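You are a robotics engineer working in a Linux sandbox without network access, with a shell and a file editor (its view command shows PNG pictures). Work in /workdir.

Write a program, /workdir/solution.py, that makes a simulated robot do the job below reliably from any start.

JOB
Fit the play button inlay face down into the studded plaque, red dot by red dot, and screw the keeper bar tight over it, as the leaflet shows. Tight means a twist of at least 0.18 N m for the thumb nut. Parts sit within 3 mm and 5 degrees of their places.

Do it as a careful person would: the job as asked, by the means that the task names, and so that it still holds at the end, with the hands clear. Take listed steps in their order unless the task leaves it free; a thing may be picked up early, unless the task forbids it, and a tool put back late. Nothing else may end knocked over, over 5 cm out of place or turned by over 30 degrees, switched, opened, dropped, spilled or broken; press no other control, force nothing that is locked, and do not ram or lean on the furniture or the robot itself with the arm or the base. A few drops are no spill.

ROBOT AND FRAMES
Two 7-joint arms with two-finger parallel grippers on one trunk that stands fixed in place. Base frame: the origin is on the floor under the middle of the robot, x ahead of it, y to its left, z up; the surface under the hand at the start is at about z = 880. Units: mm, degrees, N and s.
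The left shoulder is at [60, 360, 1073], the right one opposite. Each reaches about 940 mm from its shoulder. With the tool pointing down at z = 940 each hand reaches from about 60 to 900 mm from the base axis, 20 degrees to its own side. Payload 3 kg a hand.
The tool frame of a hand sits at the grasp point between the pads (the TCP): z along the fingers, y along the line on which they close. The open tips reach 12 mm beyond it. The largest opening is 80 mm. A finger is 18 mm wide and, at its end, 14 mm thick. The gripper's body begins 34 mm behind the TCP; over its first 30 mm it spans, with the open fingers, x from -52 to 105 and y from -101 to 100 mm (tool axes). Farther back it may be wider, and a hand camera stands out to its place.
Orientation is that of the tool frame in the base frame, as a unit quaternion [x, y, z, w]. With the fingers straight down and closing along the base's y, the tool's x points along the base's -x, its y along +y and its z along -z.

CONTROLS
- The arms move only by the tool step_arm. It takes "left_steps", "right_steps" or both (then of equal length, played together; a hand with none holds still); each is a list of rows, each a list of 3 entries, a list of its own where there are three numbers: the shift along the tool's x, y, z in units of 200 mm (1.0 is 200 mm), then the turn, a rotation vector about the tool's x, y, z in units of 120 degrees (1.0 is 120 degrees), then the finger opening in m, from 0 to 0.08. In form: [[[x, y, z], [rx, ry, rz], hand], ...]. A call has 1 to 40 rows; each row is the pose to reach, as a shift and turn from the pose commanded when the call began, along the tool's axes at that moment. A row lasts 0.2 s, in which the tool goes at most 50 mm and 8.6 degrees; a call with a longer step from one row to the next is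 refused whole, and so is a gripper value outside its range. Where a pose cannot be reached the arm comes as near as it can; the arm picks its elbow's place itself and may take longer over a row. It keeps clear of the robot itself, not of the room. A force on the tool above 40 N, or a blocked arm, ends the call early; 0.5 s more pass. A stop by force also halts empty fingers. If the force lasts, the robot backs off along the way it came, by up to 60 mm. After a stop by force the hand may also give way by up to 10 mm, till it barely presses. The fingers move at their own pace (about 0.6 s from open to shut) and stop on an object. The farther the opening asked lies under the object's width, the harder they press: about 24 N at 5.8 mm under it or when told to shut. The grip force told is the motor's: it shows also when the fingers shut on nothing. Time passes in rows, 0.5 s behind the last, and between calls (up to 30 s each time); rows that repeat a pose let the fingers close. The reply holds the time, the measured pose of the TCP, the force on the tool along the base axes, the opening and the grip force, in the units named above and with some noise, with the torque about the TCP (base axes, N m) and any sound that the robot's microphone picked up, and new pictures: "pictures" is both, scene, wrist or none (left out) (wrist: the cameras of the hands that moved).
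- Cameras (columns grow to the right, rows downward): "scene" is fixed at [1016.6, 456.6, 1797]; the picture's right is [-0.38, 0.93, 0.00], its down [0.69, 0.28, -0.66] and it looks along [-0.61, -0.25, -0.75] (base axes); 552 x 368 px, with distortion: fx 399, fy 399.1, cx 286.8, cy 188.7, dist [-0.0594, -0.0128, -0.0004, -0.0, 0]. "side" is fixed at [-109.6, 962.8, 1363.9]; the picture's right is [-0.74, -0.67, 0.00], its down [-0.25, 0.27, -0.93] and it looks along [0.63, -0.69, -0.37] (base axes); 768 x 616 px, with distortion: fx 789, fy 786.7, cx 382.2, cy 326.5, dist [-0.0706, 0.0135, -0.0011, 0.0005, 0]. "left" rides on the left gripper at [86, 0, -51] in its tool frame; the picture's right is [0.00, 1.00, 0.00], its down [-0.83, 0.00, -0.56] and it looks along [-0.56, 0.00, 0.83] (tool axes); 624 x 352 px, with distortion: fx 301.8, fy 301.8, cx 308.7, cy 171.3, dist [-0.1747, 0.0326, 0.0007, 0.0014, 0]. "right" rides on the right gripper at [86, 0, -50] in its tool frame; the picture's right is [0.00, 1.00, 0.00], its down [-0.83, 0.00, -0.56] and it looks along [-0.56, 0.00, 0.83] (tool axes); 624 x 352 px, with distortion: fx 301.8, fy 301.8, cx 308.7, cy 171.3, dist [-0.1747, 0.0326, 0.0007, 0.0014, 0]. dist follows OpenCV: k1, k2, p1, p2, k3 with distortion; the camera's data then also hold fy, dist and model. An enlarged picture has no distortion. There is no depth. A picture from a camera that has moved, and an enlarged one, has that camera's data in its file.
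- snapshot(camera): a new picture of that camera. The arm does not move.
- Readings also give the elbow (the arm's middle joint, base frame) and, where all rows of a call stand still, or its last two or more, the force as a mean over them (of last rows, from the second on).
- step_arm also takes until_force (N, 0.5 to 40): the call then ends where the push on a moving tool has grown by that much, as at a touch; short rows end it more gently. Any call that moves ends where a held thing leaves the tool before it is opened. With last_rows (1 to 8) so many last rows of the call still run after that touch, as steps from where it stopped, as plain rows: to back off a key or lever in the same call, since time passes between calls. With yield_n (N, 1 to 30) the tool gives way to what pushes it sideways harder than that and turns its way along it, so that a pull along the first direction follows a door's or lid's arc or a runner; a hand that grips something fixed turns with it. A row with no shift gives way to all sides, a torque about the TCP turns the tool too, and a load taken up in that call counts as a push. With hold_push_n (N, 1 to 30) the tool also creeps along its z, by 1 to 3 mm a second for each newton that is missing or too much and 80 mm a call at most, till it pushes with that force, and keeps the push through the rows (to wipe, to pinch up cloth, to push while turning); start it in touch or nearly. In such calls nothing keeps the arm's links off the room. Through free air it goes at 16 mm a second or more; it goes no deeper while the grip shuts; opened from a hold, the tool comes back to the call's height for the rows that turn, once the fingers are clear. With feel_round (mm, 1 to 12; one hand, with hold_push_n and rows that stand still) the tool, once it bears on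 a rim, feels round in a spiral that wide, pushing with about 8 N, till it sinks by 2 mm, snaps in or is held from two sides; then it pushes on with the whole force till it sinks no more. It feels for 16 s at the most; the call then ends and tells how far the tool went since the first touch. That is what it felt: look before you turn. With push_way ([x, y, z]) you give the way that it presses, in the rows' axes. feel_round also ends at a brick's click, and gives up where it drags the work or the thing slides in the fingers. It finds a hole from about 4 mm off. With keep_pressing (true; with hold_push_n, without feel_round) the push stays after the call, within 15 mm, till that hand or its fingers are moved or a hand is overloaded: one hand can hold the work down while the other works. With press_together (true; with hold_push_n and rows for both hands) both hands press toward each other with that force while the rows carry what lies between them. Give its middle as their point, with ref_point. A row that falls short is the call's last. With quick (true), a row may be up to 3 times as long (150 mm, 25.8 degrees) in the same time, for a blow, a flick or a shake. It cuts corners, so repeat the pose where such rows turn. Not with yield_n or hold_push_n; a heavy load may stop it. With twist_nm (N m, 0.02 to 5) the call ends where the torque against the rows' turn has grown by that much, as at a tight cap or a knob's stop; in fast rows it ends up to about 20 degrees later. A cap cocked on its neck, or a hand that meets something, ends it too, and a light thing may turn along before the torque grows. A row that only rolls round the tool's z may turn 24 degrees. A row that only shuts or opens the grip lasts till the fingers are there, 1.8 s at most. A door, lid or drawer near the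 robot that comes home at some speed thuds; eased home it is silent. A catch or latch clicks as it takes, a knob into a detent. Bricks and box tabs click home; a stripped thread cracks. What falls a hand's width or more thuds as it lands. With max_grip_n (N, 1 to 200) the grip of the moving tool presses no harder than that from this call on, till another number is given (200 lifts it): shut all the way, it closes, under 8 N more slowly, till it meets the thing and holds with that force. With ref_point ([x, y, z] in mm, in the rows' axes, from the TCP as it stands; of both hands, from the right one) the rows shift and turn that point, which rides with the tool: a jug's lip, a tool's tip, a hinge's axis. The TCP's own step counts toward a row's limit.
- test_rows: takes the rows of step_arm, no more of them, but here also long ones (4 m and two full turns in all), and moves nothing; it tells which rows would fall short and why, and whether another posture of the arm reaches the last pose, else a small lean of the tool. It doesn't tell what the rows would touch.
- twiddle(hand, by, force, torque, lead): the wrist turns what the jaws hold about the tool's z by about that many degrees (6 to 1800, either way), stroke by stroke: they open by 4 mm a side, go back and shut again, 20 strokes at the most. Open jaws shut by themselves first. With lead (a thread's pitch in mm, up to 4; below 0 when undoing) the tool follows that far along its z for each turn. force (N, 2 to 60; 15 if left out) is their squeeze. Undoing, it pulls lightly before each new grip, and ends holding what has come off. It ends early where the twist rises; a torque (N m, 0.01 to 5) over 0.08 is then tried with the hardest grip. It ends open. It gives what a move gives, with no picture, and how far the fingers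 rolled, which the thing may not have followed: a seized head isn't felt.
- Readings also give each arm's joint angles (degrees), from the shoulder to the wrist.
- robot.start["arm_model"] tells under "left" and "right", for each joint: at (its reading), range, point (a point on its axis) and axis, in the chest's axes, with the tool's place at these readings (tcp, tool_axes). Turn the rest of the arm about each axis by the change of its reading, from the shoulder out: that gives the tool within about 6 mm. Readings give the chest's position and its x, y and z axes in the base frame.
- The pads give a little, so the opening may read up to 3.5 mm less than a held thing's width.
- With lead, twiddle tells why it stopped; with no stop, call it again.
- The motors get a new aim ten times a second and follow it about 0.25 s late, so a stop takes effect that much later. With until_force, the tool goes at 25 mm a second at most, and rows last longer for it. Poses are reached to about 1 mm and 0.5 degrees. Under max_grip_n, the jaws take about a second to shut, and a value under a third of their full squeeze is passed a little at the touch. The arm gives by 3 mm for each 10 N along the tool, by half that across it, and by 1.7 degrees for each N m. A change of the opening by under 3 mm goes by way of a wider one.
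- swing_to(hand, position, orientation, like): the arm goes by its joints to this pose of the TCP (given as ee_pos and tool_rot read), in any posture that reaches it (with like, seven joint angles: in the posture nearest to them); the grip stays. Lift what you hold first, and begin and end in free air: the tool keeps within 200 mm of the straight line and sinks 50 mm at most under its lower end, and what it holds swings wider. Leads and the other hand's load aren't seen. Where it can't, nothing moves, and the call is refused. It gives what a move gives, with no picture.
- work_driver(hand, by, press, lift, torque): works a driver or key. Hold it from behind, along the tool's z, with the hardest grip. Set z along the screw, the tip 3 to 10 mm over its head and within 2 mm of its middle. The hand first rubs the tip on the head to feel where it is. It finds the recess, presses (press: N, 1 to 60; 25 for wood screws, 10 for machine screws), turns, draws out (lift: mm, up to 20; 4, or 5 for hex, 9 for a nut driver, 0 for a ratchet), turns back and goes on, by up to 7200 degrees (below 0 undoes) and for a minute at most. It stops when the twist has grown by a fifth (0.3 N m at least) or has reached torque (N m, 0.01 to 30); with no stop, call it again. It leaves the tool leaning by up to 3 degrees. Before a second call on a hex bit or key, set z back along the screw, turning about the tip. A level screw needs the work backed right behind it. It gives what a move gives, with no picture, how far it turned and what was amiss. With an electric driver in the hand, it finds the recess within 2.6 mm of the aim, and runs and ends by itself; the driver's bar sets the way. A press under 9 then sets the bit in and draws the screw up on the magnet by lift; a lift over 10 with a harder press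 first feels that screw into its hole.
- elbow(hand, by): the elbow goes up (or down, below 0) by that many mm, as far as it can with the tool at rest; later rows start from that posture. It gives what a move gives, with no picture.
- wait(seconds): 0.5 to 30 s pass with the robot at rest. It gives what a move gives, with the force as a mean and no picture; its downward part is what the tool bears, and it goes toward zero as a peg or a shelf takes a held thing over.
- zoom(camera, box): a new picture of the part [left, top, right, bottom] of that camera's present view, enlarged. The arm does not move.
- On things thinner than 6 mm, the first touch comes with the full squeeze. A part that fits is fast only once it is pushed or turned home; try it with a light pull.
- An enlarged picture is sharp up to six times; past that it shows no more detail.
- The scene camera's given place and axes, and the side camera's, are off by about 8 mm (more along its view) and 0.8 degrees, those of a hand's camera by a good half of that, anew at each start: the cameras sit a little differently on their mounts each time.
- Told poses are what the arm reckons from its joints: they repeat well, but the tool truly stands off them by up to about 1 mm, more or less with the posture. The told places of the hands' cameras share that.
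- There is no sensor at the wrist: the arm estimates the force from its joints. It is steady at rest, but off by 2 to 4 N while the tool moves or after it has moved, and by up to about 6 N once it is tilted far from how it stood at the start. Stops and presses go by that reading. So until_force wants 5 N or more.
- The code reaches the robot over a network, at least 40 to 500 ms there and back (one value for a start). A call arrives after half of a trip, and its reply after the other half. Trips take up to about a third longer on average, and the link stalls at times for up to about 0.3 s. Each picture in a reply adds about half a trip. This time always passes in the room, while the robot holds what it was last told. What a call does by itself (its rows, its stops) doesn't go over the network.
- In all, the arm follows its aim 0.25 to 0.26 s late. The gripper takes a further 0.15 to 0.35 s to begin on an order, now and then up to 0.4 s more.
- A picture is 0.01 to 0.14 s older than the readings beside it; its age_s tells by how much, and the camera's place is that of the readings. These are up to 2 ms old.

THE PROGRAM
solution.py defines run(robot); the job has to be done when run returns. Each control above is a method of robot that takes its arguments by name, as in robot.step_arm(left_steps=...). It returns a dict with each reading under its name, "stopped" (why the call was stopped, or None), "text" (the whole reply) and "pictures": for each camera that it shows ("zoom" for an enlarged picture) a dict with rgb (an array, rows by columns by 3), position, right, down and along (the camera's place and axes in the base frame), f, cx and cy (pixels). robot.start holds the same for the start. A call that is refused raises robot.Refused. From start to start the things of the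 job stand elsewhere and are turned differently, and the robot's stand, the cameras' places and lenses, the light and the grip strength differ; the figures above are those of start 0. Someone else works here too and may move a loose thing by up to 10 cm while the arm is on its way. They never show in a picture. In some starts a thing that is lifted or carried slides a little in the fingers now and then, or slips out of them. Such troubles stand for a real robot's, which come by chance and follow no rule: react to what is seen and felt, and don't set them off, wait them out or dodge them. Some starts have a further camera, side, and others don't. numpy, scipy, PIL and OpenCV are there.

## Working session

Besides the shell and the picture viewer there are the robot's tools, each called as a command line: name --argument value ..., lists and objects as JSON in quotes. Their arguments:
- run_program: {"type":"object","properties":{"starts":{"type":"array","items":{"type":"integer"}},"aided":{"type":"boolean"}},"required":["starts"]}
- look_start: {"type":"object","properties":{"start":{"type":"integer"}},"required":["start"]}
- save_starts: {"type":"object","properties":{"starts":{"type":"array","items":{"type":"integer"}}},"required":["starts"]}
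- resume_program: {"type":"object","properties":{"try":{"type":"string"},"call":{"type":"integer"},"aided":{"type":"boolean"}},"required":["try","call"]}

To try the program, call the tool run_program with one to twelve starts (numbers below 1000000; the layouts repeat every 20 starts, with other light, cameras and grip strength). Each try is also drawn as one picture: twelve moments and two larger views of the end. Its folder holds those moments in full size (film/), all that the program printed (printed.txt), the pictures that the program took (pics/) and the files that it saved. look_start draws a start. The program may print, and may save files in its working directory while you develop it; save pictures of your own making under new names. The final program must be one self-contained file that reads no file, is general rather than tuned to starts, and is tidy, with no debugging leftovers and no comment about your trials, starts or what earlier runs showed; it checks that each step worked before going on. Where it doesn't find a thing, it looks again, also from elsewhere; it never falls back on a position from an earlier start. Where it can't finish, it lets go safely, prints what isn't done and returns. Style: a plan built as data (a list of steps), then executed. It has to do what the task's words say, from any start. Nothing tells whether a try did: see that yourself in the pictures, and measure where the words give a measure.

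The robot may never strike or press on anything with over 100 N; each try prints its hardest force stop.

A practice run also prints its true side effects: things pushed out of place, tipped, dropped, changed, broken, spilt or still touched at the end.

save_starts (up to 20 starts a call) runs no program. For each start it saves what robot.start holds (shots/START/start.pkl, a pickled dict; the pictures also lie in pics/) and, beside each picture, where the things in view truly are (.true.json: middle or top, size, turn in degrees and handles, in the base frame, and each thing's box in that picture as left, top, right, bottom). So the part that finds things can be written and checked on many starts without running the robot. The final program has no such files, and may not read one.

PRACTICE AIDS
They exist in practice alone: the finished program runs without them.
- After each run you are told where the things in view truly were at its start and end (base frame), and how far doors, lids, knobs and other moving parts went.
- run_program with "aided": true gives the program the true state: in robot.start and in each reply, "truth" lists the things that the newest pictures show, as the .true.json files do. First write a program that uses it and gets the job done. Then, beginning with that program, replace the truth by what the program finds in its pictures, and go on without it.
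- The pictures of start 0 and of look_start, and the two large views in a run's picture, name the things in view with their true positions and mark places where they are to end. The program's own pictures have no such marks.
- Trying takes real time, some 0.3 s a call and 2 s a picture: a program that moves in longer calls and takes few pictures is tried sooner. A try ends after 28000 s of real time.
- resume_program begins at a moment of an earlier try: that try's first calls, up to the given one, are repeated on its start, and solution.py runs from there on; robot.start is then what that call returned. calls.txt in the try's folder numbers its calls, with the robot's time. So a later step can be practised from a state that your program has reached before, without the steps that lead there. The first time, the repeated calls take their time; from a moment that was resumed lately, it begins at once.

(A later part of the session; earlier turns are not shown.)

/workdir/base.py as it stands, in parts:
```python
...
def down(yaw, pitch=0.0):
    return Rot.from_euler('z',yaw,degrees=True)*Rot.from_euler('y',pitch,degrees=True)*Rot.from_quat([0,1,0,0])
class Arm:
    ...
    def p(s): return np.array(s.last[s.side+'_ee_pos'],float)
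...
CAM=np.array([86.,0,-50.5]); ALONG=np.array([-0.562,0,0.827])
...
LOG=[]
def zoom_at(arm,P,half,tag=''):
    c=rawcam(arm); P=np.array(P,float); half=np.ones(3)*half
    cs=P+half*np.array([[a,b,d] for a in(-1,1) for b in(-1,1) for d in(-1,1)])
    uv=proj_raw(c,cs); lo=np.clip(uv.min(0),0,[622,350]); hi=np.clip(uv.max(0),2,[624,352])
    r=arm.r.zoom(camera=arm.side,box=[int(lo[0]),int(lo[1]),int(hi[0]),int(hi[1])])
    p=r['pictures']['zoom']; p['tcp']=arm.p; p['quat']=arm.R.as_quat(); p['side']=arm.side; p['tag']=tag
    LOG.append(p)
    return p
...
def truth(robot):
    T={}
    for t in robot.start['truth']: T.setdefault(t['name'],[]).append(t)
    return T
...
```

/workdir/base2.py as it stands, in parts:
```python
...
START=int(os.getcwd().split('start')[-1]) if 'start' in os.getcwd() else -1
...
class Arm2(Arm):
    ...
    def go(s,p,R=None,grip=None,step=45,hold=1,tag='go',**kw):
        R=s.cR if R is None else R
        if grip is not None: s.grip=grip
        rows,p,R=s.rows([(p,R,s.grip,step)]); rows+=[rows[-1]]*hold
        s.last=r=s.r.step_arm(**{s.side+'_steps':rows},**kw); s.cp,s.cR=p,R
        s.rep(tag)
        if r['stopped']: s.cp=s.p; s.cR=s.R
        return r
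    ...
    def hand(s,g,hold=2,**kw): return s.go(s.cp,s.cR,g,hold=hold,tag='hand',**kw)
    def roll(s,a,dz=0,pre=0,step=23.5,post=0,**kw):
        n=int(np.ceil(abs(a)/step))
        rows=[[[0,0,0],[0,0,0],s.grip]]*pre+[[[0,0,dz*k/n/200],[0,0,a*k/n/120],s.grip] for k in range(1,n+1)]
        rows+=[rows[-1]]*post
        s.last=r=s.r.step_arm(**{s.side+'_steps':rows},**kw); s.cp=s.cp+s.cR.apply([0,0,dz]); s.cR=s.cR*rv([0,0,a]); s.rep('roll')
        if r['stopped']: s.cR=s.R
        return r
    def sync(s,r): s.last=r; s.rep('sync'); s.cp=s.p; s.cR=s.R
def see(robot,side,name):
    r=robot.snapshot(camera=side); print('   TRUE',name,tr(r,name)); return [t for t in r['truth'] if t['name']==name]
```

View /workdir/v/a.png

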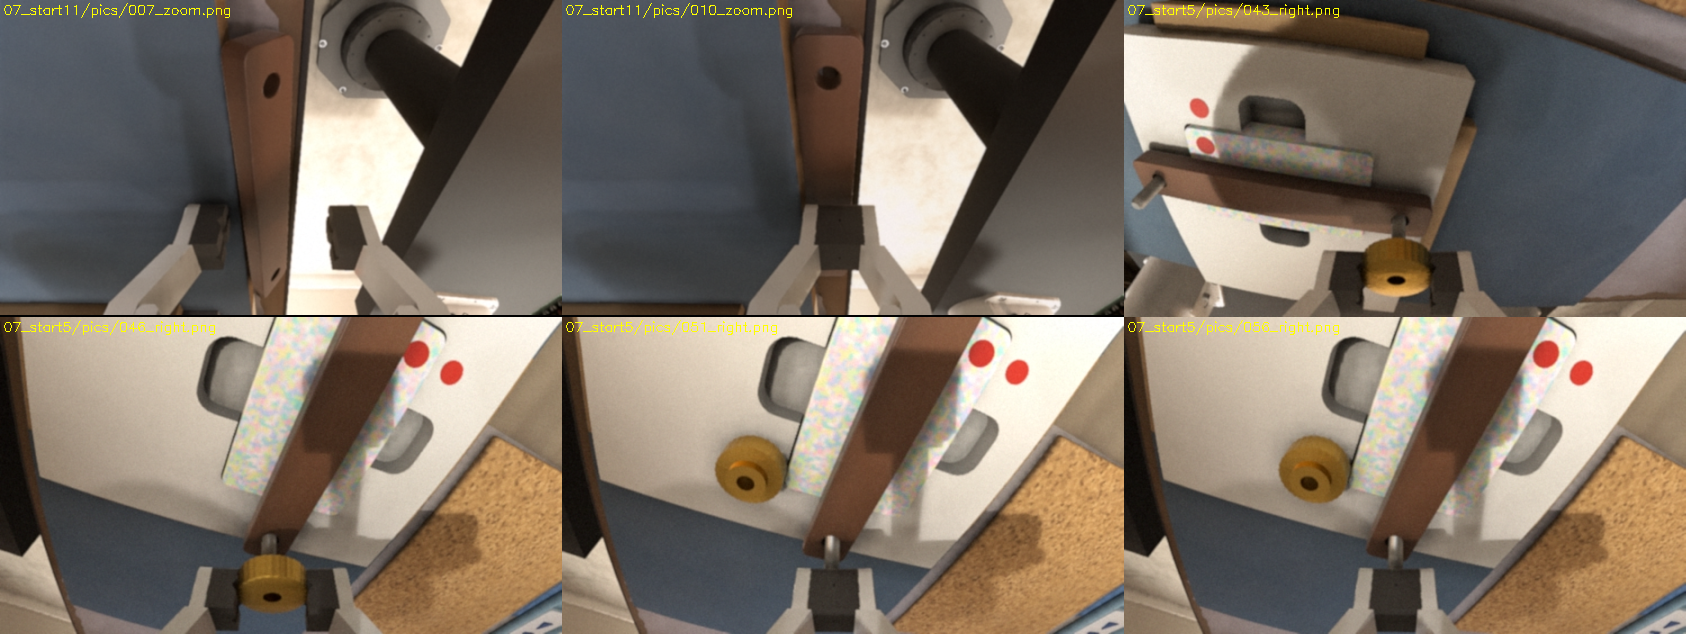

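```bash
cd /workdir; cat > solution.py <<'E'
import sys; sys.path.insert(0,'/workdir')
from base2 import *
def raw(A,tag):
    r=A.r.snapshot(camera=A.side); p=r['pictures'][A.side]; p.update(tcp=A.p,quat=A.R.as_quat(),side=A.side,tag=tag); LOG.append(p); return r
def lk(A,P,dist,yaw,pitch=0,off=12,grip=None):
    R=down(yaw,pitch); ray=Rot.from_euler('y',off,degrees=True).apply(ALONG)
    A.go(np.array(P,float)-R.apply(ray)*dist-R.apply(CAM),R,grip,hold=1)
def collect(robot,L,R,T,pl,pk):
    rng=np.random.default_rng(START)
    for A,y in((L,170),(R,-170)): lk(A,[600,y,880],480,0,15,0); raw(A,'survey')
    for A,O,sg in((L,R,1),(R,L,-1)):
        O.go([480,-sg*400,1250],down(0))
        lk(A,pl+[0,sg*170,-20],380,0,20,0); raw(A,'search')
        for dx in(-100,100): zoom_at(A,pl+[dx,sg*200,-20],[110,180,5],'tile')
        for dist,yaw,pitch in((300,0,15),(175,0,-18),(170,-sg*110,8)):
            lk(A,pk,dist,yaw,pitch); zoom_at(A,pk+[5,0,0],[62,80,5],'plq')
        A.go(A.cp+[0,0,40],down(-sg*45))
        for n in (T['play button inlay'] if A is L else T['thumb nut']+T['keeper bar']):
            c=np.array(n['centre']); k=n['name'].split()[-1]; half={'inlay':[45,55,8],'nut':[22,22,10],'bar':[80,80,8]}[k]
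            e=rng.normal(0,3,3)
            yaw=0 if k!='bar' else (n['yaw']+90+60)%180-60
            lk(A,c+e,{'inlay':190,'nut':170,'bar':220}[k],yaw,10)
            if k=='bar': half=list(abs(Rot.from_euler('z',n['yaw'],degrees=True).apply([80,0,0]))+[18,18,8])
            zoom_at(A,c+e,half,k+' first')['true']=n
            yaw={'inlay':-90,'nut':90*rng.integers(2),'bar':(n['yaw']+45)%180-45}[k]
            A.go([c[0],c[1],975],down(yaw),{'inlay':.072,'nut':.04,'bar':.036}[k]); zoom_at(A,c,half,k+' hover')['true']=n
            if n['tilt'] in(0,180) and c[2]>895 and (k!='nut' or abs(c[1]-pl[1])>130):
                g=[c[0]+e[0]/3,c[1]+e[1]/3*(k!='nut'),n['foot_top_z'][0]+(15 if k!='bar' else 13.5)]
                r=A.go(g,step=10,until_force=8)
                if not r['stopped']:
                    A.hand(0.); A.go(A.cp+[0,0,25]); zoom_at(A,A.p+A.R.apply([{'inlay':0,'nut':0,'bar':25}[k],0,9]),{'inlay':[35,48,8],'nut':[18,18,10],'bar':[50,50,5]}[k],k+' held')
                    A.go(g,step=10,until_force=8); A.hand({'inlay':.072,'nut':.04,'bar':.036}[k])
            A.go([c[0],c[1],1000])
    pickle.dump((LOG,T,{k:v for k,v in robot.start.items() if k!='pictures'}),open('log.pkl','wb'))
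def run(robot):
    T=truth(robot)
    L=Arm2(robot,'left'); R=Arm2(robot,'right')
    pl=np.array(T['studded plaque'][0]['centre']); pk=np.array([pl[0]+25,pl[1],914])
    if 20<=START<40: return collect(robot,L,R,T,pl,pk)
    if START in(11,51):
        L.go([500,330,1280],down(0))
        b=T['keeper bar'][0]; c=np.array(b['centre']); Q=down(90)
        if START==11:
            Qr=Rot.from_euler('y',-14,degrees=True)*Q
            tip=np.array([368,c[1],882.5]); g=tip-Qr.apply([0,40,12]); print(g,Qr.apply([0,40,12]),Qr.apply([0,-40,12]))
            R.go(g+[0,0,70],Qr,0.08); R.go(g,step=10,until_force=6); see(robot,'right','keeper bar')
            R.go(g+[22,0,0],step=1.5,until_force=6); see(robot,'right','keeper bar'); R.go(R.cp+[-4,0,0]); R.go(R.cp+[0,0,40]); see(robot,'right','keeper bar')
            g=np.array([390.5,c[1],907.]); R.go(g+[0,0,15],Q,0.03); R.go(g+[0,0,-3],Q,step=2,until_force=6); R.go(R.cp+[0,0,.7],Q)
            R.hand(0.0); R.go(R.cp+[0,0,30],Q); see(robot,'right','keeper bar')
        else:
            g=np.array([379,c[1],907.5]); R.go(g+[0,0,60],Q,0.04); R.go(g,step=10); R.hand(0.); see(robot,'right','keeper bar')
            R.go(g+[-3,0,0]); R.go(g+[-3,0,-9],step=2,until_force=6); see(robot,'right','keeper bar')
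            R.go(R.cp+[0,-105,0],step=8,hold_push_n=5); see(robot,'right','keeper bar'); R.go(R.cp+[0,0,50]); see(robot,'right','keeper bar')
    if START==5:
        def fine(A,p,Q): A.go(p,Q)
        c=np.array(T['play button inlay'][0]['centre']); Q=down(-90)
        L.go(c+[0,0,60],Q,0.072); L.go(c+[0,0,9],Q); L.hand(0.); L.go(c+[0,0,70],Q)
        L.go(pk+[0,0,60],Q); fine(L,pk+[0,0,20],Q); L.go(pk+[0,0,1],Q,step=2,until_force=8)
        L.hand(0.059); L.go(L.cp+[0,0,80],Q); L.go([450,330,1280],down(0),0.08)
        b=T['keeper bar'][0]; c=np.array(b['centre']); Q=down(0)
        R.go(c+[0,0,60],Q,0.036); R.go(c+[0,0,9.5],Q); R.hand(0.); R.go(c+[0,0,70],Q)
        Q=down(90); R.go(pk+[0,0,60],Q); fine(R,pk+[0,0,44],Q); R.go(pk+[0,0,12],Q,step=2,until_force=8); R.hand(0.035); R.go(R.cp+[0,0,80],Q)
        for n,s in list(zip(T['thumb nut'],(-1,1)))[:1]:
            c=np.array(n['centre']); Q=down(0); st=pk+[0,57*s,27]
            R.go(c+[0,0,80],Q,0.045); R.go(c+[0,0,9],Q); R.hand(0.); R.go(c+[0,0,80],Q)
            Q=down(90); R.go(st+[0,0,40],Q); R.go(st+[0,0,40],down(190)); fine(R,st+[0,0,20],R.cR)
            R.go(st+[0,0,-5],step=1.5,until_force=6); see(robot,'right','thumb nut')
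            if R.p[2]>950:
                R.go(R.cp,hold=3,hold_push_n=8,feel_round=3); print(R.last['text']); R.sync(R.last); see(robot,'right','thumb nut')
                R.go(R.cp+[0,0,-12],step=1.5,until_force=6); see(robot,'right','thumb nut')
            if R.p[2]>950: return
            R.hand(0.034); R.go(st*[1,1,0]+[0,0,R.cp[2]]); R.hand(0.)
            for k in range(12):
                r=R.roll(260,0.72,twist_nm=0.25); see(robot,'right','thumb nut')
                if r['stopped']: break
                R.grip=0.034; R.roll(-260,0,pre=1); R.hand(0.,hold=0)
            if r['stopped']:
                R.sync(robot.wait(seconds=1)); R.hand(0.034); R.sync(robot.wait(seconds=1))
                R.sync(robot.twiddle(hand='right',by=180,force=15,torque=0.3,lead=1.0)); see(robot,'right','thumb nut')
                R.sync(robot.twiddle(hand='right',by=360,force=25,torque=0.8,lead=1.0)); see(robot,'right','thumb nut')
            R.hand(0.045); R.go(R.cp+[0,0,60]); see(robot,'right','keeper bar')
E
```

```text
(no output)
```

run_program --starts '[11,51,5,21,24,29,31,34,28,30,27,35]' --aided true

```text
start 11: the program ran to its end; ended at 24 s after 15 calls; force stops 0; side effects: pb bar is still touched; picture: runs/008_start11/film.png
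truly, at the start (base frame, mm): play button inlay middle [505.0, 145.0, 908.0], turned -90.0 degrees; keeper bar middle [384.0, -206.0, 891.0], turned -89.0 degrees; thumb nut middle [486.0, -307.0, 886.0], turned -126.0 degrees; thumb nut middle [556.0, -320.0, 886.0], turned 108.0 degrees; mixing cup middle [675.0, 65.0, 908.0], turned -90.0 degrees; studded plaque middle [505.0, -30.0, 918.0], turned -90.0 degrees; button kit board middle [505.0, -30.0, 892.0], turned -90.0 degrees; glue gun switch middle [843.0, 115.0, 1001.0], slid to 0.0 (shut 0.0, open 8.0); hot glue gun middle [824.0, 115.0, 949.0], turned 180.0 degrees; glue gun trigger middle [829.0, 115.0, 935.0], slid to -0.0 (shut 0.0, open 10.0); cork mat middle [750.0, -125.0, 882.0], turned -88.0 degrees; paint pyramid middle [576.0, -480.0, 903.0], turned -91.0 degrees; painted plaque middle [639.0, -523.0, 936.0], turned -90.0 degrees; resin mould middle [690.0, 225.0, 888.0], turned -90.0 degrees; lid middle [850.0, 235.0, 1008.0], turned -80.0 degrees; paint pyramid middle [593.0, -585.0, 903.0], turned -79.0 degrees
truly, at the end (base frame, mm): play button inlay middle [505.0, 145.0, 908.0], turned -90.0 degrees; keeper bar middle [391.0, -205.0, 920.0], turned -90.0 degrees; thumb nut middle [486.0, -307.0, 886.0], turned -126.0 degrees; thumb nut middle [556.0, -320.0, 886.0], turned 108.0 degrees; studded plaque middle [505.0, -30.0, 918.0], turned -90.0 degrees; button kit board middle [505.0, -30.0, 892.0], turned -90.0 degrees; paint pyramid middle [576.0, -480.0, 903.0], turned -91.0 degrees; play button leaflet middle [502.0, 470.0, 1013.0], turned -86.0 degrees; cork mat middle [750.0, -125.0, 882.0], turned -88.0 degrees; mixing cup middle [675.0, 65.0, 908.0], turned -90.0 degrees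; painted plaque middle [639.0, -523.0, 936.0], turned -90.0 degrees; paint pyramid middle [698.0, -470.0, 903.0], turned -52.0 degrees; paint pyramid middle [593.0, -585.0, 903.0], turned -79.0 degrees; lid middle [685.0, 535.0, 936.0], turned -90.0 degrees
truly, parts that move: glue gun switch slides from 0 (shut) to 8 (open) mm: 0 at the start, 0 to 0 on the way, 0 at the end; glue gun trigger slides from 0 (shut) to 10 (open) mm: -0 at the start, -0 to -0 on the way, -0 at the end

start 51: the program ran to its end; ended at 14 s after 12 calls; force stops 1, the hardest at 40 N; side effects: none; picture: runs/008_start51/film.png
truly, at the start (base frame, mm): play button inlay middle [505.0, 145.0, 908.0], turned -90.0 degrees; keeper bar middle [384.0, -206.0, 891.0], turned -89.0 degrees; thumb nut middle [486.0, -307.0, 886.0], turned -126.0 degrees; thumb nut middle [556.0, -320.0, 886.0], turned 108.0 degrees; studded plaque middle [505.0, -30.0, 918.0], turned -90.0 degrees; button kit board middle [505.0, -30.0, 892.0], turned -90.0 degrees; mixing cup middle [675.0, 65.0, 908.0], turned -90.0 degrees; paint pyramid middle [576.0, -480.0, 903.0], turned -91.0 degrees; glue gun switch middle [843.0, 115.0, 1001.0], slid to 0.0 (shut 0.0, open 8.0); painted plaque middle [639.0, -523.0, 936.0], turned -90.0 degrees; resin mould middle [690.0, 225.0, 888.0], turned -90.0 degrees; hot glue gun middle [824.0, 115.0, 949.0], turned 180.0 degrees; glue gun trigger middle [829.0, 115.0, 935.0], slid to -0.0 (shut 0.0, open 10.0); lid middle [850.0, 235.0, 1008.0], turned -80.0 degrees; paint pyramid middle [593.0, -585.0, 903.0], turned -79.0 degrees; paint pyramid middle [697.0, -470.0, 903.0], turned -52.0 degrees
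truly, at the end (base frame, mm): play button inlay middle [505.0, 145.0, 908.0], turned -90.0 degrees; keeper bar middle [377.0, -208.0, 884.0], turned -87.0 degrees; thumb nut middle [486.0, -307.0, 886.0], turned -126.0 degrees; thumb nut middle [556.0, -320.0, 886.0], turned 108.0 degrees; studded plaque middle [505.0, -30.0, 918.0], turned -90.0 degrees; button kit board middle [505.0, -30.0, 892.0], turned -90.0 degrees; paint pyramid middle [576.0, -480.0, 903.0], turned -91.0 degrees; play button leaflet middle [502.0, 470.0, 1013.0], turned -86.0 degrees; cork mat middle [750.0, -125.0, 882.0], turned -89.0 degrees; painted plaque middle [639.0, -523.0, 936.0], turned -90.0 degrees; paint pyramid middle [697.0, -470.0, 903.0], turned -52.0 degrees; mixing cup middle [675.0, 65.0, 908.0], turned -90.0 degrees; paint pyramid middle [593.0, -585.0, 903.0], turned -79.0 degrees; lid middle [685.0, 535.0, 936.0], turned -90.0 degrees
truly, parts that move: glue gun switch slides from 0 (shut) to 8 (open) mm: 0 at the start, 0 to 0 on the way, 0 at the end; glue gun trigger slides from 0 (shut) to 10 (open) mm: -0 at the start, -0 to -0 on the way, -0 at the end

start 5: the program ran to its end; ended at 221 s after 83 calls; force stops 0; side effects: none; picture: runs/008_start5/film.png
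truly, at the start (base frame, mm): play button inlay middle [505.0, 195.0, 908.0], turned -90.0 degrees; keeper bar middle [505.0, -115.0, 899.0], turned 0.0 degrees; thumb nut middle [401.0, -170.0, 901.0], turned -68.0 degrees; thumb nut middle [568.0, -239.0, 901.0], turned -34.0 degrees; mixing cup middle [675.0, 115.0, 908.0], turned -90.0 degrees; studded plaque middle [505.0, 20.0, 918.0], turned -90.0 degrees; paint pyramid middle [576.0, -430.0, 903.0], turned -91.0 degrees; button kit board middle [505.0, 20.0, 892.0], turned -90.0 degrees; painted plaque middle [639.0, -473.0, 936.0], turned -90.0 degrees; glue gun switch middle [843.0, 165.0, 1001.0], slid to 0.0 (shut 0.0, open 8.0); resin mould middle [690.0, 275.0, 888.0], turned -90.0 degrees; lid middle [850.0, 285.0, 1008.0], turned -80.0 degrees; paint pyramid middle [698.0, -420.0, 903.0], turned -52.0 degrees; hot glue gun middle [824.0, 165.0, 949.0], turned 180.0 degrees; glue gun trigger middle [829.0, 165.0, 935.0], slid to -0.0 (shut 0.0, open 10.0); paint pyramid middle [593.0, -535.0, 903.0], turned -79.0 degrees
truly, at the end (base frame, mm): play button inlay middle [531.0, 19.0, 912.0], turned -91.0 degrees; keeper bar middle [531.0, 19.0, 922.0], turned 89.0 degrees; thumb nut middle [529.0, -37.0, 931.0], turned -144.0 degrees; thumb nut middle [568.0, -239.0, 901.0], turned -34.0 degrees; studded plaque middle [505.0, 20.0, 918.0], turned -91.0 degrees; button kit board middle [505.0, 20.0, 892.0], turned -90.0 degrees; mixing cup middle [675.0, 115.0, 908.0], turned -90.0 degrees; cork mat middle [750.0, -75.0, 882.0], turned -88.0 degrees; glue gun trigger middle [829.0, 165.0, 935.0], slid to -0.0 (shut 0.0, open 10.0); resin mould middle [690.0, 275.0, 888.0], turned -90.0 degrees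; hot glue gun middle [824.0, 165.0, 949.0], turned 180.0 degrees; glue gun switch middle [843.0, 165.0, 1001.0], slid to 0.0 (shut 0.0, open 8.0); play button leaflet middle [511.0, 533.0, 1013.0], turned -98.0 degrees; paint pyramid middle [576.0, -430.0, 903.0], turned -91.0 degrees; paint pyramid middle [698.0, -420.0, 903.0], turned -52.0 degrees; opal play button middle [940.0, -35.0, 887.0], turned -92.0 degrees
truly, parts that move: glue gun switch slides from 0 (shut) to 8 (open) mm: 0 at the start, 0 to 0 on the way, 0 at the end; glue gun trigger slides from 0 (shut) to 10 (open) mm: -0 at the start, -0 to -0 on the way, -0 at the end

start 21: the program ran to its end; ended at 88 s after 60 calls; force stops 0; side effects: none; picture: runs/008_start21/film.png
truly, at the start (base frame, mm): play button inlay middle [505.0, 195.0, 908.0], turned -90.0 degrees; keeper bar middle [379.0, -141.0, 890.0], turned 89.0 degrees; thumb nut middle [625.0, -231.0, 890.0], turned 174.0 degrees; thumb nut middle [498.0, -167.0, 901.0], turned -173.0 degrees; painted plaque middle [639.0, -473.0, 936.0], turned -90.0 degrees; paint pyramid middle [576.0, -430.0, 903.0], turned -91.0 degrees; studded plaque middle [505.0, 20.0, 918.0], turned -90.0 degrees; paint pyramid middle [698.0, -420.0, 903.0], turned -52.0 degrees; button kit board middle [505.0, 20.0, 892.0], turned -90.0 degrees; paint pyramid middle [717.0, -534.0, 903.0], turned -82.0 degrees; mixing cup middle [675.0, 115.0, 908.0], turned -90.0 degrees; resin mould middle [690.0, 275.0, 888.0], turned -90.0 degrees; glue gun switch middle [843.0, 165.0, 1001.0], slid to 0.0 (shut 0.0, open 8.0)
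truly, at the end (base frame, mm): play button inlay middle [505.0, 195.0, 908.0], turned -90.0 degrees; keeper bar middle [379.0, -141.0, 890.0], turned 89.0 degrees; thumb nut middle [625.0, -231.0, 890.0], turned 174.0 degrees; thumb nut middle [497.0, -167.0, 901.0], turned -172.0 degrees; studded plaque middle [505.0, 20.0, 918.0], turned -90.0 degrees; button kit board middle [505.0, 20.0, 892.0], turned -90.0 degrees; play button leaflet middle [525.0, 575.0, 1013.0], turned -87.0 degrees; paint pyramid middle [576.0, -430.0, 903.0], turned -91.0 degrees; cork mat middle [750.0, -75.0, 882.0], turned -88.0 degrees; mixing cup middle [675.0, 115.0, 908.0], turned -90.0 degrees; lid middle [685.0, 585.0, 936.0], turned -90.0 degrees; painted plaque middle [639.0, -473.0, 936.0], turned -90.0 degrees; paint pyramid middle [698.0, -420.0, 903.0], turned -52.0 degrees; resin mould middle [690.0, 275.0, 888.0], turned -90.0 degrees; glitter jar middle [685.0, 585.0, 909.0], turned -90.0 degrees
truly, parts that move: glue gun switch slides from 0 (shut) to 8 (open) mm: 0 at the start, 0 to 0 on the way, 0 at the end; glue gun trigger slides from 0 (shut) to 10 (open) mm: -0 at the start, -0 to -0 on the way, -0 at the end

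start 24: the program ran to its end; ended at 74 s after 55 calls; force stops 0; side effects: none; picture: runs/008_start24/film.png
truly, at the start (base frame, mm): play button inlay middle [555.0, 195.0, 908.0], turned -90.0 degrees; keeper bar middle [639.0, -191.0, 899.0], turned -117.0 degrees; thumb nut middle [435.0, -130.0, 890.0], turned -30.0 degrees; thumb nut middle [625.0, 125.0, 901.0], turned 58.0 degrees; paint pyramid middle [626.0, -430.0, 903.0], turned -91.0 degrees; painted plaque middle [689.0, -473.0, 936.0], turned -90.0 degrees; paint pyramid middle [747.0, -420.0, 903.0], turned -52.0 degrees; studded plaque middle [555.0, 20.0, 918.0], turned -90.0 degrees; paint pyramid middle [643.0, -535.0, 903.0], turned -79.0 degrees; button kit board middle [555.0, 20.0, 892.0], turned -90.0 degrees; mixing cup middle [725.0, 115.0, 908.0], turned -90.0 degrees; paint pyramid middle [767.0, -534.0, 903.0], turned -82.0 degrees; resin mould middle [740.0, 275.0, 888.0], turned -90.0 degrees; cork mat middle [800.0, -75.0, 882.0], turned -89.0 degrees; glue gun switch middle [893.0, 165.0, 1001.0], slid to 0.0 (shut 0.0, open 8.0); play button leaflet middle [541.0, 552.0, 1013.0], turned -92.0 degrees
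truly, at the end (base frame, mm): play button inlay middle [555.0, 195.0, 908.0], turned -90.0 degrees; keeper bar middle [639.0, -191.0, 899.0], turned -117.0 degrees; thumb nut middle [435.0, -130.0, 890.0], turned -30.0 degrees; thumb nut middle [625.0, 125.0, 901.0], turned 58.0 degrees; cork mat middle [800.0, -75.0, 882.0], turned -89.0 degrees; studded plaque middle [555.0, 20.0, 918.0], turned -90.0 degrees; button kit board middle [555.0, 20.0, 892.0], turned -90.0 degrees; paint pyramid middle [626.0, -430.0, 903.0], turned -91.0 degrees; paint pyramid middle [747.0, -420.0, 903.0], turned -52.0 degrees; painted plaque middle [689.0, -473.0, 936.0], turned -90.0 degrees; mixing cup middle [725.0, 115.0, 908.0], turned -90.0 degrees; play button leaflet middle [533.0, 567.0, 1013.0], turned -93.0 degrees; paint pyramid middle [643.0, -535.0, 903.0], turned -79.0 degrees; silver tile middle [990.0, -145.0, 887.0], turned -92.0 degrees; paint pyramid middle [767.0, -534.0, 903.0], turned -82.0 degrees; parts tray middle [990.0, -90.0, 886.0], turned -92.0 degrees
truly, parts that move: glue gun switch slides from 0 (shut) to 8 (open) mm: 0 at the start, 0 to 0 on the way, 0 at the end; glue gun trigger slides from 0 (shut) to 10 (open) mm: -0 at the start, -0 to -0 on the way, -0 at the end

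start 29: the program ran to its end; ended at 88 s after 60 calls; force stops 0; side effects: none; picture: runs/008_start29/film.png
truly, at the start (base frame, mm): play button inlay middle [505.0, 245.0, 908.0], turned -90.0 degrees; keeper bar middle [505.0, -65.0, 899.0], turned 0.0 degrees; thumb nut middle [496.0, -200.0, 892.0], turned 22.0 degrees; thumb nut middle [428.0, 185.0, 901.0], turned -60.0 degrees; studded plaque middle [505.0, 70.0, 918.0], turned -90.0 degrees; button kit board middle [505.0, 70.0, 892.0], turned -90.0 degrees; play button leaflet middle [497.0, 610.0, 1013.0], turned -89.0 degrees; resin mould middle [690.0, 325.0, 888.0], turned -90.0 degrees; mixing cup middle [675.0, 165.0, 908.0], turned -90.0 degrees; paint pyramid middle [576.0, -380.0, 903.0], turned -91.0 degrees; lid middle [850.0, 335.0, 1008.0], turned -80.0 degrees; glue gun switch middle [843.0, 215.0, 1001.0], slid to 0.0 (shut 0.0, open 8.0); cork mat middle [750.0, -25.0, 882.0], turned -89.0 degrees; painted plaque middle [639.0, -423.0, 936.0], turned -90.0 degrees; paint pyramid middle [698.0, -370.0, 903.0], turned -52.0 degrees
truly, at the end (base frame, mm): play button inlay middle [504.0, 245.0, 908.0], turned -90.0 degrees; keeper bar middle [505.0, -67.0, 899.0], turned 0.0 degrees; thumb nut middle [496.0, -200.0, 892.0], turned 22.0 degrees; thumb nut middle [428.0, 185.0, 901.0], turned -60.0 degrees; studded plaque middle [505.0, 70.0, 918.0], turned -90.0 degrees; button kit board middle [505.0, 70.0, 892.0], turned -90.0 degrees; cork mat middle [750.0, -25.0, 882.0], turned -89.0 degrees; mixing cup middle [675.0, 165.0, 908.0], turned -90.0 degrees; paint pyramid middle [576.0, -380.0, 903.0], turned -91.0 degrees; play button leaflet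 middle [497.0, 610.0, 1013.0], turned -89.0 degrees; paint pyramid middle [698.0, -370.0, 903.0], turned -52.0 degrees; painted plaque middle [639.0, -423.0, 936.0], turned -90.0 degrees; resin mould middle [690.0, 325.0, 888.0], turned -90.0 degrees; paint pyramid middle [593.0, -485.0, 903.0], turned -79.0 degrees; hot glue gun middle [824.0, 215.0, 949.0], turned 180.0 degrees; glue gun switch middle [843.0, 215.0, 1001.0], slid to 0.0 (shut 0.0, open 8.0)
truly, parts that move: glue gun switch slides from 0 (shut) to 8 (open) mm: 0 at the start, 0 to 0 on the way, 0 at the end; glue gun trigger slides from 0 (shut) to 10 (open) mm: -0 at the start, -0 to -0 on the way, -0 at the end

start 31: the program ran to its end; ended at 70 s after 54 calls; force stops 0; side effects: none; picture: runs/008_start31/film.png
truly, at the start (base frame, mm): play button inlay middle [505.0, 145.0, 908.0], turned -90.0 degrees; keeper bar middle [384.0, -206.0, 891.0], turned -89.0 degrees; thumb nut middle [486.0, -307.0, 886.0], turned -126.0 degrees; thumb nut middle [556.0, -320.0, 886.0], turned 108.0 degrees; studded plaque middle [505.0, -30.0, 918.0], turned -90.0 degrees; button kit board middle [505.0, -30.0, 892.0], turned -90.0 degrees; paint pyramid middle [576.0, -480.0, 903.0], turned -91.0 degrees; painted plaque middle [639.0, -523.0, 936.0], turned -90.0 degrees; paint pyramid middle [697.0, -470.0, 903.0], turned -52.0 degrees; paint pyramid middle [593.0, -585.0, 903.0], turned -79.0 degrees; mixing cup middle [675.0, 65.0, 908.0], turned -90.0 degrees; paint pyramid middle [717.0, -584.0, 903.0], turned -82.0 degrees
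truly, at the end (base frame, mm): play button inlay middle [505.0, 145.0, 908.0], turned -90.0 degrees; keeper bar middle [384.0, -206.0, 891.0], turned -89.0 degrees; thumb nut middle [486.0, -307.0, 886.0], turned -126.0 degrees; thumb nut middle [556.0, -320.0, 886.0], turned 108.0 degrees; studded plaque middle [505.0, -30.0, 918.0], turned -90.0 degrees; button kit board middle [505.0, -30.0, 892.0], turned -90.0 degrees; play button leaflet middle [481.0, 533.0, 1013.0], turned -85.0 degrees; paint pyramid middle [576.0, -480.0, 903.0], turned -91.0 degrees; cork mat middle [750.0, -125.0, 882.0], turned -89.0 degrees; lid middle [685.0, 535.0, 936.0], turned -90.0 degrees; painted plaque middle [639.0, -523.0, 936.0], turned -90.0 degrees; mixing cup middle [675.0, 65.0, 908.0], turned -90.0 degrees; paint pyramid middle [697.0, -470.0, 903.0], turned -52.0 degrees; glitter jar middle [685.0, 535.0, 909.0], turned -90.0 degrees; paint pyramid middle [593.0, -585.0, 903.0], turned -79.0 degrees
truly, parts that move: glue gun switch slides from 0 (shut) to 8 (open) mm: 0 at the start, 0 to 0 on the way, 0 at the end; glue gun trigger slides from 0 (shut) to 10 (open) mm: -0 at the start, -0 to -0 on the way, -0 at the end

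start 34: the program ran to its end; ended at 91 s after 66 calls; force stops 0; side effects: none; picture: runs/008_start34/film.png
truly, at the start (base frame, mm): play button inlay middle [655.0, 145.0, 908.0], turned -90.0 degrees; keeper bar middle [607.0, -183.0, 899.0], turned 9.0 degrees; thumb nut middle [694.0, -263.0, 901.0], turned 131.0 degrees; thumb nut middle [569.0, -325.0, 886.0], turned -149.0 degrees; studded plaque middle [655.0, -30.0, 918.0], turned -90.0 degrees; button kit board middle [655.0, -30.0, 892.0], turned -90.0 degrees; paint pyramid middle [726.0, -480.0, 903.0], turned -91.0 degrees; painted plaque middle [789.0, -523.0, 936.0], turned -90.0 degrees
truly, at the end (base frame, mm): play button inlay middle [655.0, 145.0, 908.0], turned -90.0 degrees; keeper bar middle [607.0, -183.0, 899.0], turned 9.0 degrees; thumb nut middle [694.0, -263.0, 901.0], turned 131.0 degrees; thumb nut middle [569.0, -325.0, 886.0], turned -149.0 degrees; studded plaque middle [655.0, -30.0, 918.0], turned -90.0 degrees; button kit board middle [655.0, -30.0, 892.0], turned -90.0 degrees; paint pyramid middle [726.0, -480.0, 903.0], turned -91.0 degrees; painted plaque middle [789.0, -523.0, 936.0], turned -90.0 degrees; cork mat middle [900.0, -125.0, 882.0], turned -88.0 degrees; paint pyramid middle [848.0, -470.0, 903.0], turned -52.0 degrees; play button leaflet middle [670.0, 500.0, 1013.0], turned -83.0 degrees; paint pyramid middle [743.0, -585.0, 903.0], turned -79.0 degrees; mixing cup middle [825.0, 65.0, 908.0], turned -90.0 degrees
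truly, parts that move: glue gun switch slides from 0 (shut) to 8 (open) mm: 0 at the start, 0 to 0 on the way, 0 at the end; glue gun trigger slides from 0 (shut) to 10 (open) mm: -0 at the start, -0 to -0 on the way, -0 at the end

start 28: the program ran to its end; ended at 75 s after 60 calls; force stops 0; side effects: none; picture: runs/008_start28/film.png
truly, at the start (base frame, mm): play button inlay middle [605.0, 145.0, 908.0], turned -90.0 degrees; keeper bar middle [654.0, -258.0, 899.0], turned -94.0 degrees; thumb nut middle [729.0, -242.0, 886.0], turned -74.0 degrees; thumb nut middle [549.0, -333.0, 886.0], turned 48.0 degrees; paint pyramid middle [676.0, -480.0, 903.0], turned -91.0 degrees; studded plaque middle [605.0, -30.0, 918.0], turned -90.0 degrees; painted plaque middle [739.0, -523.0, 936.0], turned -90.0 degrees; button kit board middle [605.0, -30.0, 892.0], turned -90.0 degrees; paint pyramid middle [693.0, -585.0, 903.0], turned -79.0 degrees; paint pyramid middle [797.0, -470.0, 903.0], turned -52.0 degrees; mixing cup middle [775.0, 65.0, 908.0], turned -90.0 degrees; paint pyramid middle [817.0, -584.0, 903.0], turned -82.0 degrees; resin mould middle [790.0, 225.0, 888.0], turned -90.0 degrees; glue gun switch middle [943.0, 115.0, 1001.0], slid to 0.0 (shut 0.0, open 8.0)
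truly, at the end (base frame, mm): play button inlay middle [574.0, 143.0, 906.0], turned -87.0 degrees; keeper bar middle [586.0, -225.0, 899.0], turned -103.0 degrees; thumb nut middle [729.0, -242.0, 886.0], turned -74.0 degrees; thumb nut middle [549.0, -333.0, 886.0], turned 48.0 degrees; paint pyramid middle [676.0, -480.0, 903.0], turned -91.0 degrees; studded plaque middle [605.0, -30.0, 918.0], turned -90.0 degrees; button kit board middle [605.0, -30.0, 892.0], turned -90.0 degrees; cork mat middle [850.0, -125.0, 882.0], turned -88.0 degrees; paint pyramid middle [797.0, -470.0, 903.0], turned -52.0 degrees; painted plaque middle [739.0, -523.0, 936.0], turned -90.0 degrees; play button leaflet middle [633.0, 521.0, 1013.0], turned -93.0 degrees; mixing cup middle [775.0, 65.0, 908.0], turned -90.0 degrees; paint pyramid middle [817.0, -584.0, 903.0], turned -82.0 degrees; silver tile middle [1040.0, -195.0, 887.0], turned -92.0 degrees; parts tray middle [1040.0, -140.0, 886.0], turned -92.0 degrees; opal play button middle [1040.0, -85.0, 887.0], turned -92.0 degrees
truly, parts that move: glue gun switch slides from 0 (shut) to 8 (open) mm: 0 at the start, 0 to 0 on the way, 0 at the end; glue gun trigger slides from 0 (shut) to 10 (open) mm: -0 at the start, -0 to -0 on the way, -0 at the end

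start 30: the program ran to its end; ended at 86 s after 66 calls; force stops 0; side effects: none; picture: runs/008_start30/film.png
truly, at the start (base frame, mm): play button inlay middle [455.0, 245.0, 908.0], turned -90.0 degrees; keeper bar middle [354.0, -112.0, 899.0], turned -98.0 degrees; thumb nut middle [580.0, 48.0, 887.0], turned 56.0 degrees; thumb nut middle [468.0, -151.0, 901.0], turned 137.0 degrees; lid middle [800.0, 335.0, 1008.0], turned -80.0 degrees; paint pyramid middle [526.0, -380.0, 903.0], turned -91.0 degrees; painted plaque middle [589.0, -423.0, 936.0], turned -90.0 degrees; glue gun switch middle [793.0, 215.0, 1001.0], slid to 0.0 (shut 0.0, open 8.0); paint pyramid middle [648.0, -370.0, 903.0], turned -52.0 degrees; resin mould middle [640.0, 325.0, 888.0], turned -90.0 degrees; studded plaque middle [455.0, 70.0, 918.0], turned -90.0 degrees; mixing cup middle [625.0, 165.0, 908.0], turned -90.0 degrees; button kit board middle [455.0, 70.0, 892.0], turned -90.0 degrees; cork mat middle [700.0, -25.0, 882.0], turned -89.0 degrees; hot glue gun middle [774.0, 215.0, 949.0], turned 180.0 degrees; glue gun trigger middle [779.0, 215.0, 935.0], slid to -0.0 (shut 0.0, open 10.0)
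truly, at the end (base frame, mm): play button inlay middle [456.0, 245.0, 908.0], turned -90.0 degrees; keeper bar middle [353.0, -112.0, 899.0], turned -98.0 degrees; thumb nut middle [580.0, 48.0, 887.0], turned 56.0 degrees; thumb nut middle [532.0, -108.0, 901.0], turned 127.0 degrees; studded plaque middle [455.0, 70.0, 918.0], turned -90.0 degrees; button kit board middle [455.0, 70.0, 892.0], turned -90.0 degrees; paint pyramid middle [526.0, -380.0, 903.0], turned -91.0 degrees; play button leaflet middle [450.0, 622.0, 1013.0], turned -94.0 degrees; cork mat middle [700.0, -25.0, 882.0], turned -89.0 degrees; painted plaque middle [589.0, -423.0, 936.0], turned -90.0 degrees; paint pyramid middle [648.0, -370.0, 903.0], turned -52.0 degrees; mixing cup middle [625.0, 165.0, 908.0], turned -90.0 degrees; lid middle [800.0, 335.0, 1008.0], turned -80.0 degrees; resin mould middle [640.0, 325.0, 888.0], turned -90.0 degrees; lid middle [635.0, 635.0, 936.0], turned -90.0 degrees; glue gun switch middle [793.0, 215.0, 1001.0], slid to 0.0 (shut 0.0, open 8.0)
truly, parts that move: glue gun switch slides from 0 (shut) to 8 (open) mm: 0 at the start, 0 to 0 on the way, 0 at the end; glue gun trigger slides from 0 (shut) to 10 (open) mm: -0 at the start, -0 to -0 on the way, -0 at the end

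start 27: the program ran to its end; ended at 86 s after 55 calls; force stops 0; side effects: none; picture: runs/008_start27/film.png
truly, at the start (base frame, mm): play button inlay middle [655.0, 145.0, 908.0], turned -90.0 degrees; keeper bar middle [694.0, -184.0, 899.0], turned 10.0 degrees; thumb nut middle [603.0, -333.0, 886.0], turned -147.0 degrees; thumb nut middle [535.0, -273.0, 890.0], turned 91.0 degrees; studded plaque middle [655.0, -30.0, 918.0], turned -90.0 degrees; paint pyramid middle [726.0, -480.0, 903.0], turned -91.0 degrees; mixing cup middle [825.0, 65.0, 908.0], turned -90.0 degrees; button kit board middle [655.0, -30.0, 892.0], turned -90.0 degrees; painted plaque middle [789.0, -523.0, 936.0], turned -90.0 degrees; play button leaflet middle [659.0, 461.0, 1013.0], turned -88.0 degrees; resin mould middle [840.0, 225.0, 888.0], turned -90.0 degrees; glue gun switch middle [993.0, 115.0, 1001.0], slid to 0.0 (shut 0.0, open 8.0); paint pyramid middle [743.0, -585.0, 903.0], turned -79.0 degrees; lid middle [1000.0, 235.0, 1008.0], turned -80.0 degrees
truly, at the end (base frame, mm): play button inlay middle [655.0, 145.0, 908.0], turned -90.0 degrees; keeper bar middle [694.0, -184.0, 899.0], turned 10.0 degrees; thumb nut middle [603.0, -333.0, 886.0], turned -147.0 degrees; thumb nut middle [535.0, -273.0, 890.0], turned 91.0 degrees; studded plaque middle [655.0, -30.0, 918.0], turned -90.0 degrees; button kit board middle [655.0, -30.0, 892.0], turned -90.0 degrees; paint pyramid middle [726.0, -480.0, 903.0], turned -91.0 degrees; cork mat middle [900.0, -125.0, 882.0], turned -88.0 degrees; paint pyramid middle [848.0, -470.0, 903.0], turned -52.0 degrees; painted plaque middle [789.0, -523.0, 936.0], turned -90.0 degrees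; play button leaflet middle [692.0, 454.0, 1013.0], turned -80.0 degrees; mixing cup middle [825.0, 65.0, 908.0], turned -90.0 degrees; silver tile middle [1090.0, -195.0, 887.0], turned -92.0 degrees
truly, parts that move: glue gun switch slides from 0 (shut) to 8 (open) mm: 0 at the start, 0 to 0 on the way, 0 at the end; glue gun trigger slides from 0 (shut) to 10 (open) mm: -0 at the start, -0 to -0 on the way, -0 at the end

start 35: the program ran to its end; ended at 108 s after 60 calls; force stops 0; side effects: none; picture: runs/008_start35/film.png
truly, at the start (base frame, mm): play button inlay middle [605.0, 245.0, 908.0], turned -90.0 degrees; keeper bar middle [553.0, -119.0, 899.0], turned -115.0 degrees; thumb nut middle [595.0, 174.0, 901.0], turned 96.0 degrees; thumb nut middle [660.0, -43.0, 901.0], turned 157.0 degrees; paint pyramid middle [676.0, -380.0, 903.0], turned -91.0 degrees; painted plaque middle [739.0, -423.0, 936.0], turned -90.0 degrees; paint pyramid middle [798.0, -370.0, 903.0], turned -52.0 degrees; paint pyramid middle [693.0, -485.0, 903.0], turned -79.0 degrees; studded plaque middle [605.0, 70.0, 918.0], turned -90.0 degrees; mixing cup middle [775.0, 165.0, 908.0], turned -90.0 degrees; button kit board middle [605.0, 70.0, 892.0], turned -90.0 degrees; resin mould middle [790.0, 325.0, 888.0], turned -90.0 degrees; paint pyramid middle [817.0, -484.0, 903.0], turned -82.0 degrees; cork mat middle [850.0, -25.0, 882.0], turned -89.0 degrees; glue gun switch middle [943.0, 215.0, 1001.0], slid to 0.0 (shut 0.0, open 8.0); lid middle [950.0, 335.0, 1008.0], turned -80.0 degrees
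truly, at the end (base frame, mm): play button inlay middle [604.0, 245.0, 908.0], turned -90.0 degrees; keeper bar middle [553.0, -119.0, 899.0], turned -115.0 degrees; thumb nut middle [595.0, 174.0, 901.0], turned 96.0 degrees; thumb nut middle [660.0, -43.0, 901.0], turned 157.0 degrees; studded plaque middle [605.0, 70.0, 918.0], turned -90.0 degrees; paint pyramid middle [676.0, -380.0, 903.0], turned -91.0 degrees; button kit board middle [605.0, 70.0, 892.0], turned -90.0 degrees; painted plaque middle [739.0, -423.0, 936.0], turned -90.0 degrees; paint pyramid middle [798.0, -370.0, 903.0], turned -52.0 degrees; play button leaflet middle [609.0, 607.0, 1013.0], turned -91.0 degrees; cork mat middle [850.0, -25.0, 882.0], turned -89.0 degrees; mixing cup middle [775.0, 165.0, 908.0], turned -90.0 degrees; paint pyramid middle [817.0, -484.0, 903.0], turned -82.0 degrees
truly, parts that move: glue gun switch slides from 0 (shut) to 8 (open) mm: 0 at the start, 0 to 0 on the way, 0 at the end; glue gun trigger slides from 0 (shut) to 10 (open) mm: -0 at the start, -0 to -0 on the way, -0 at the end
```

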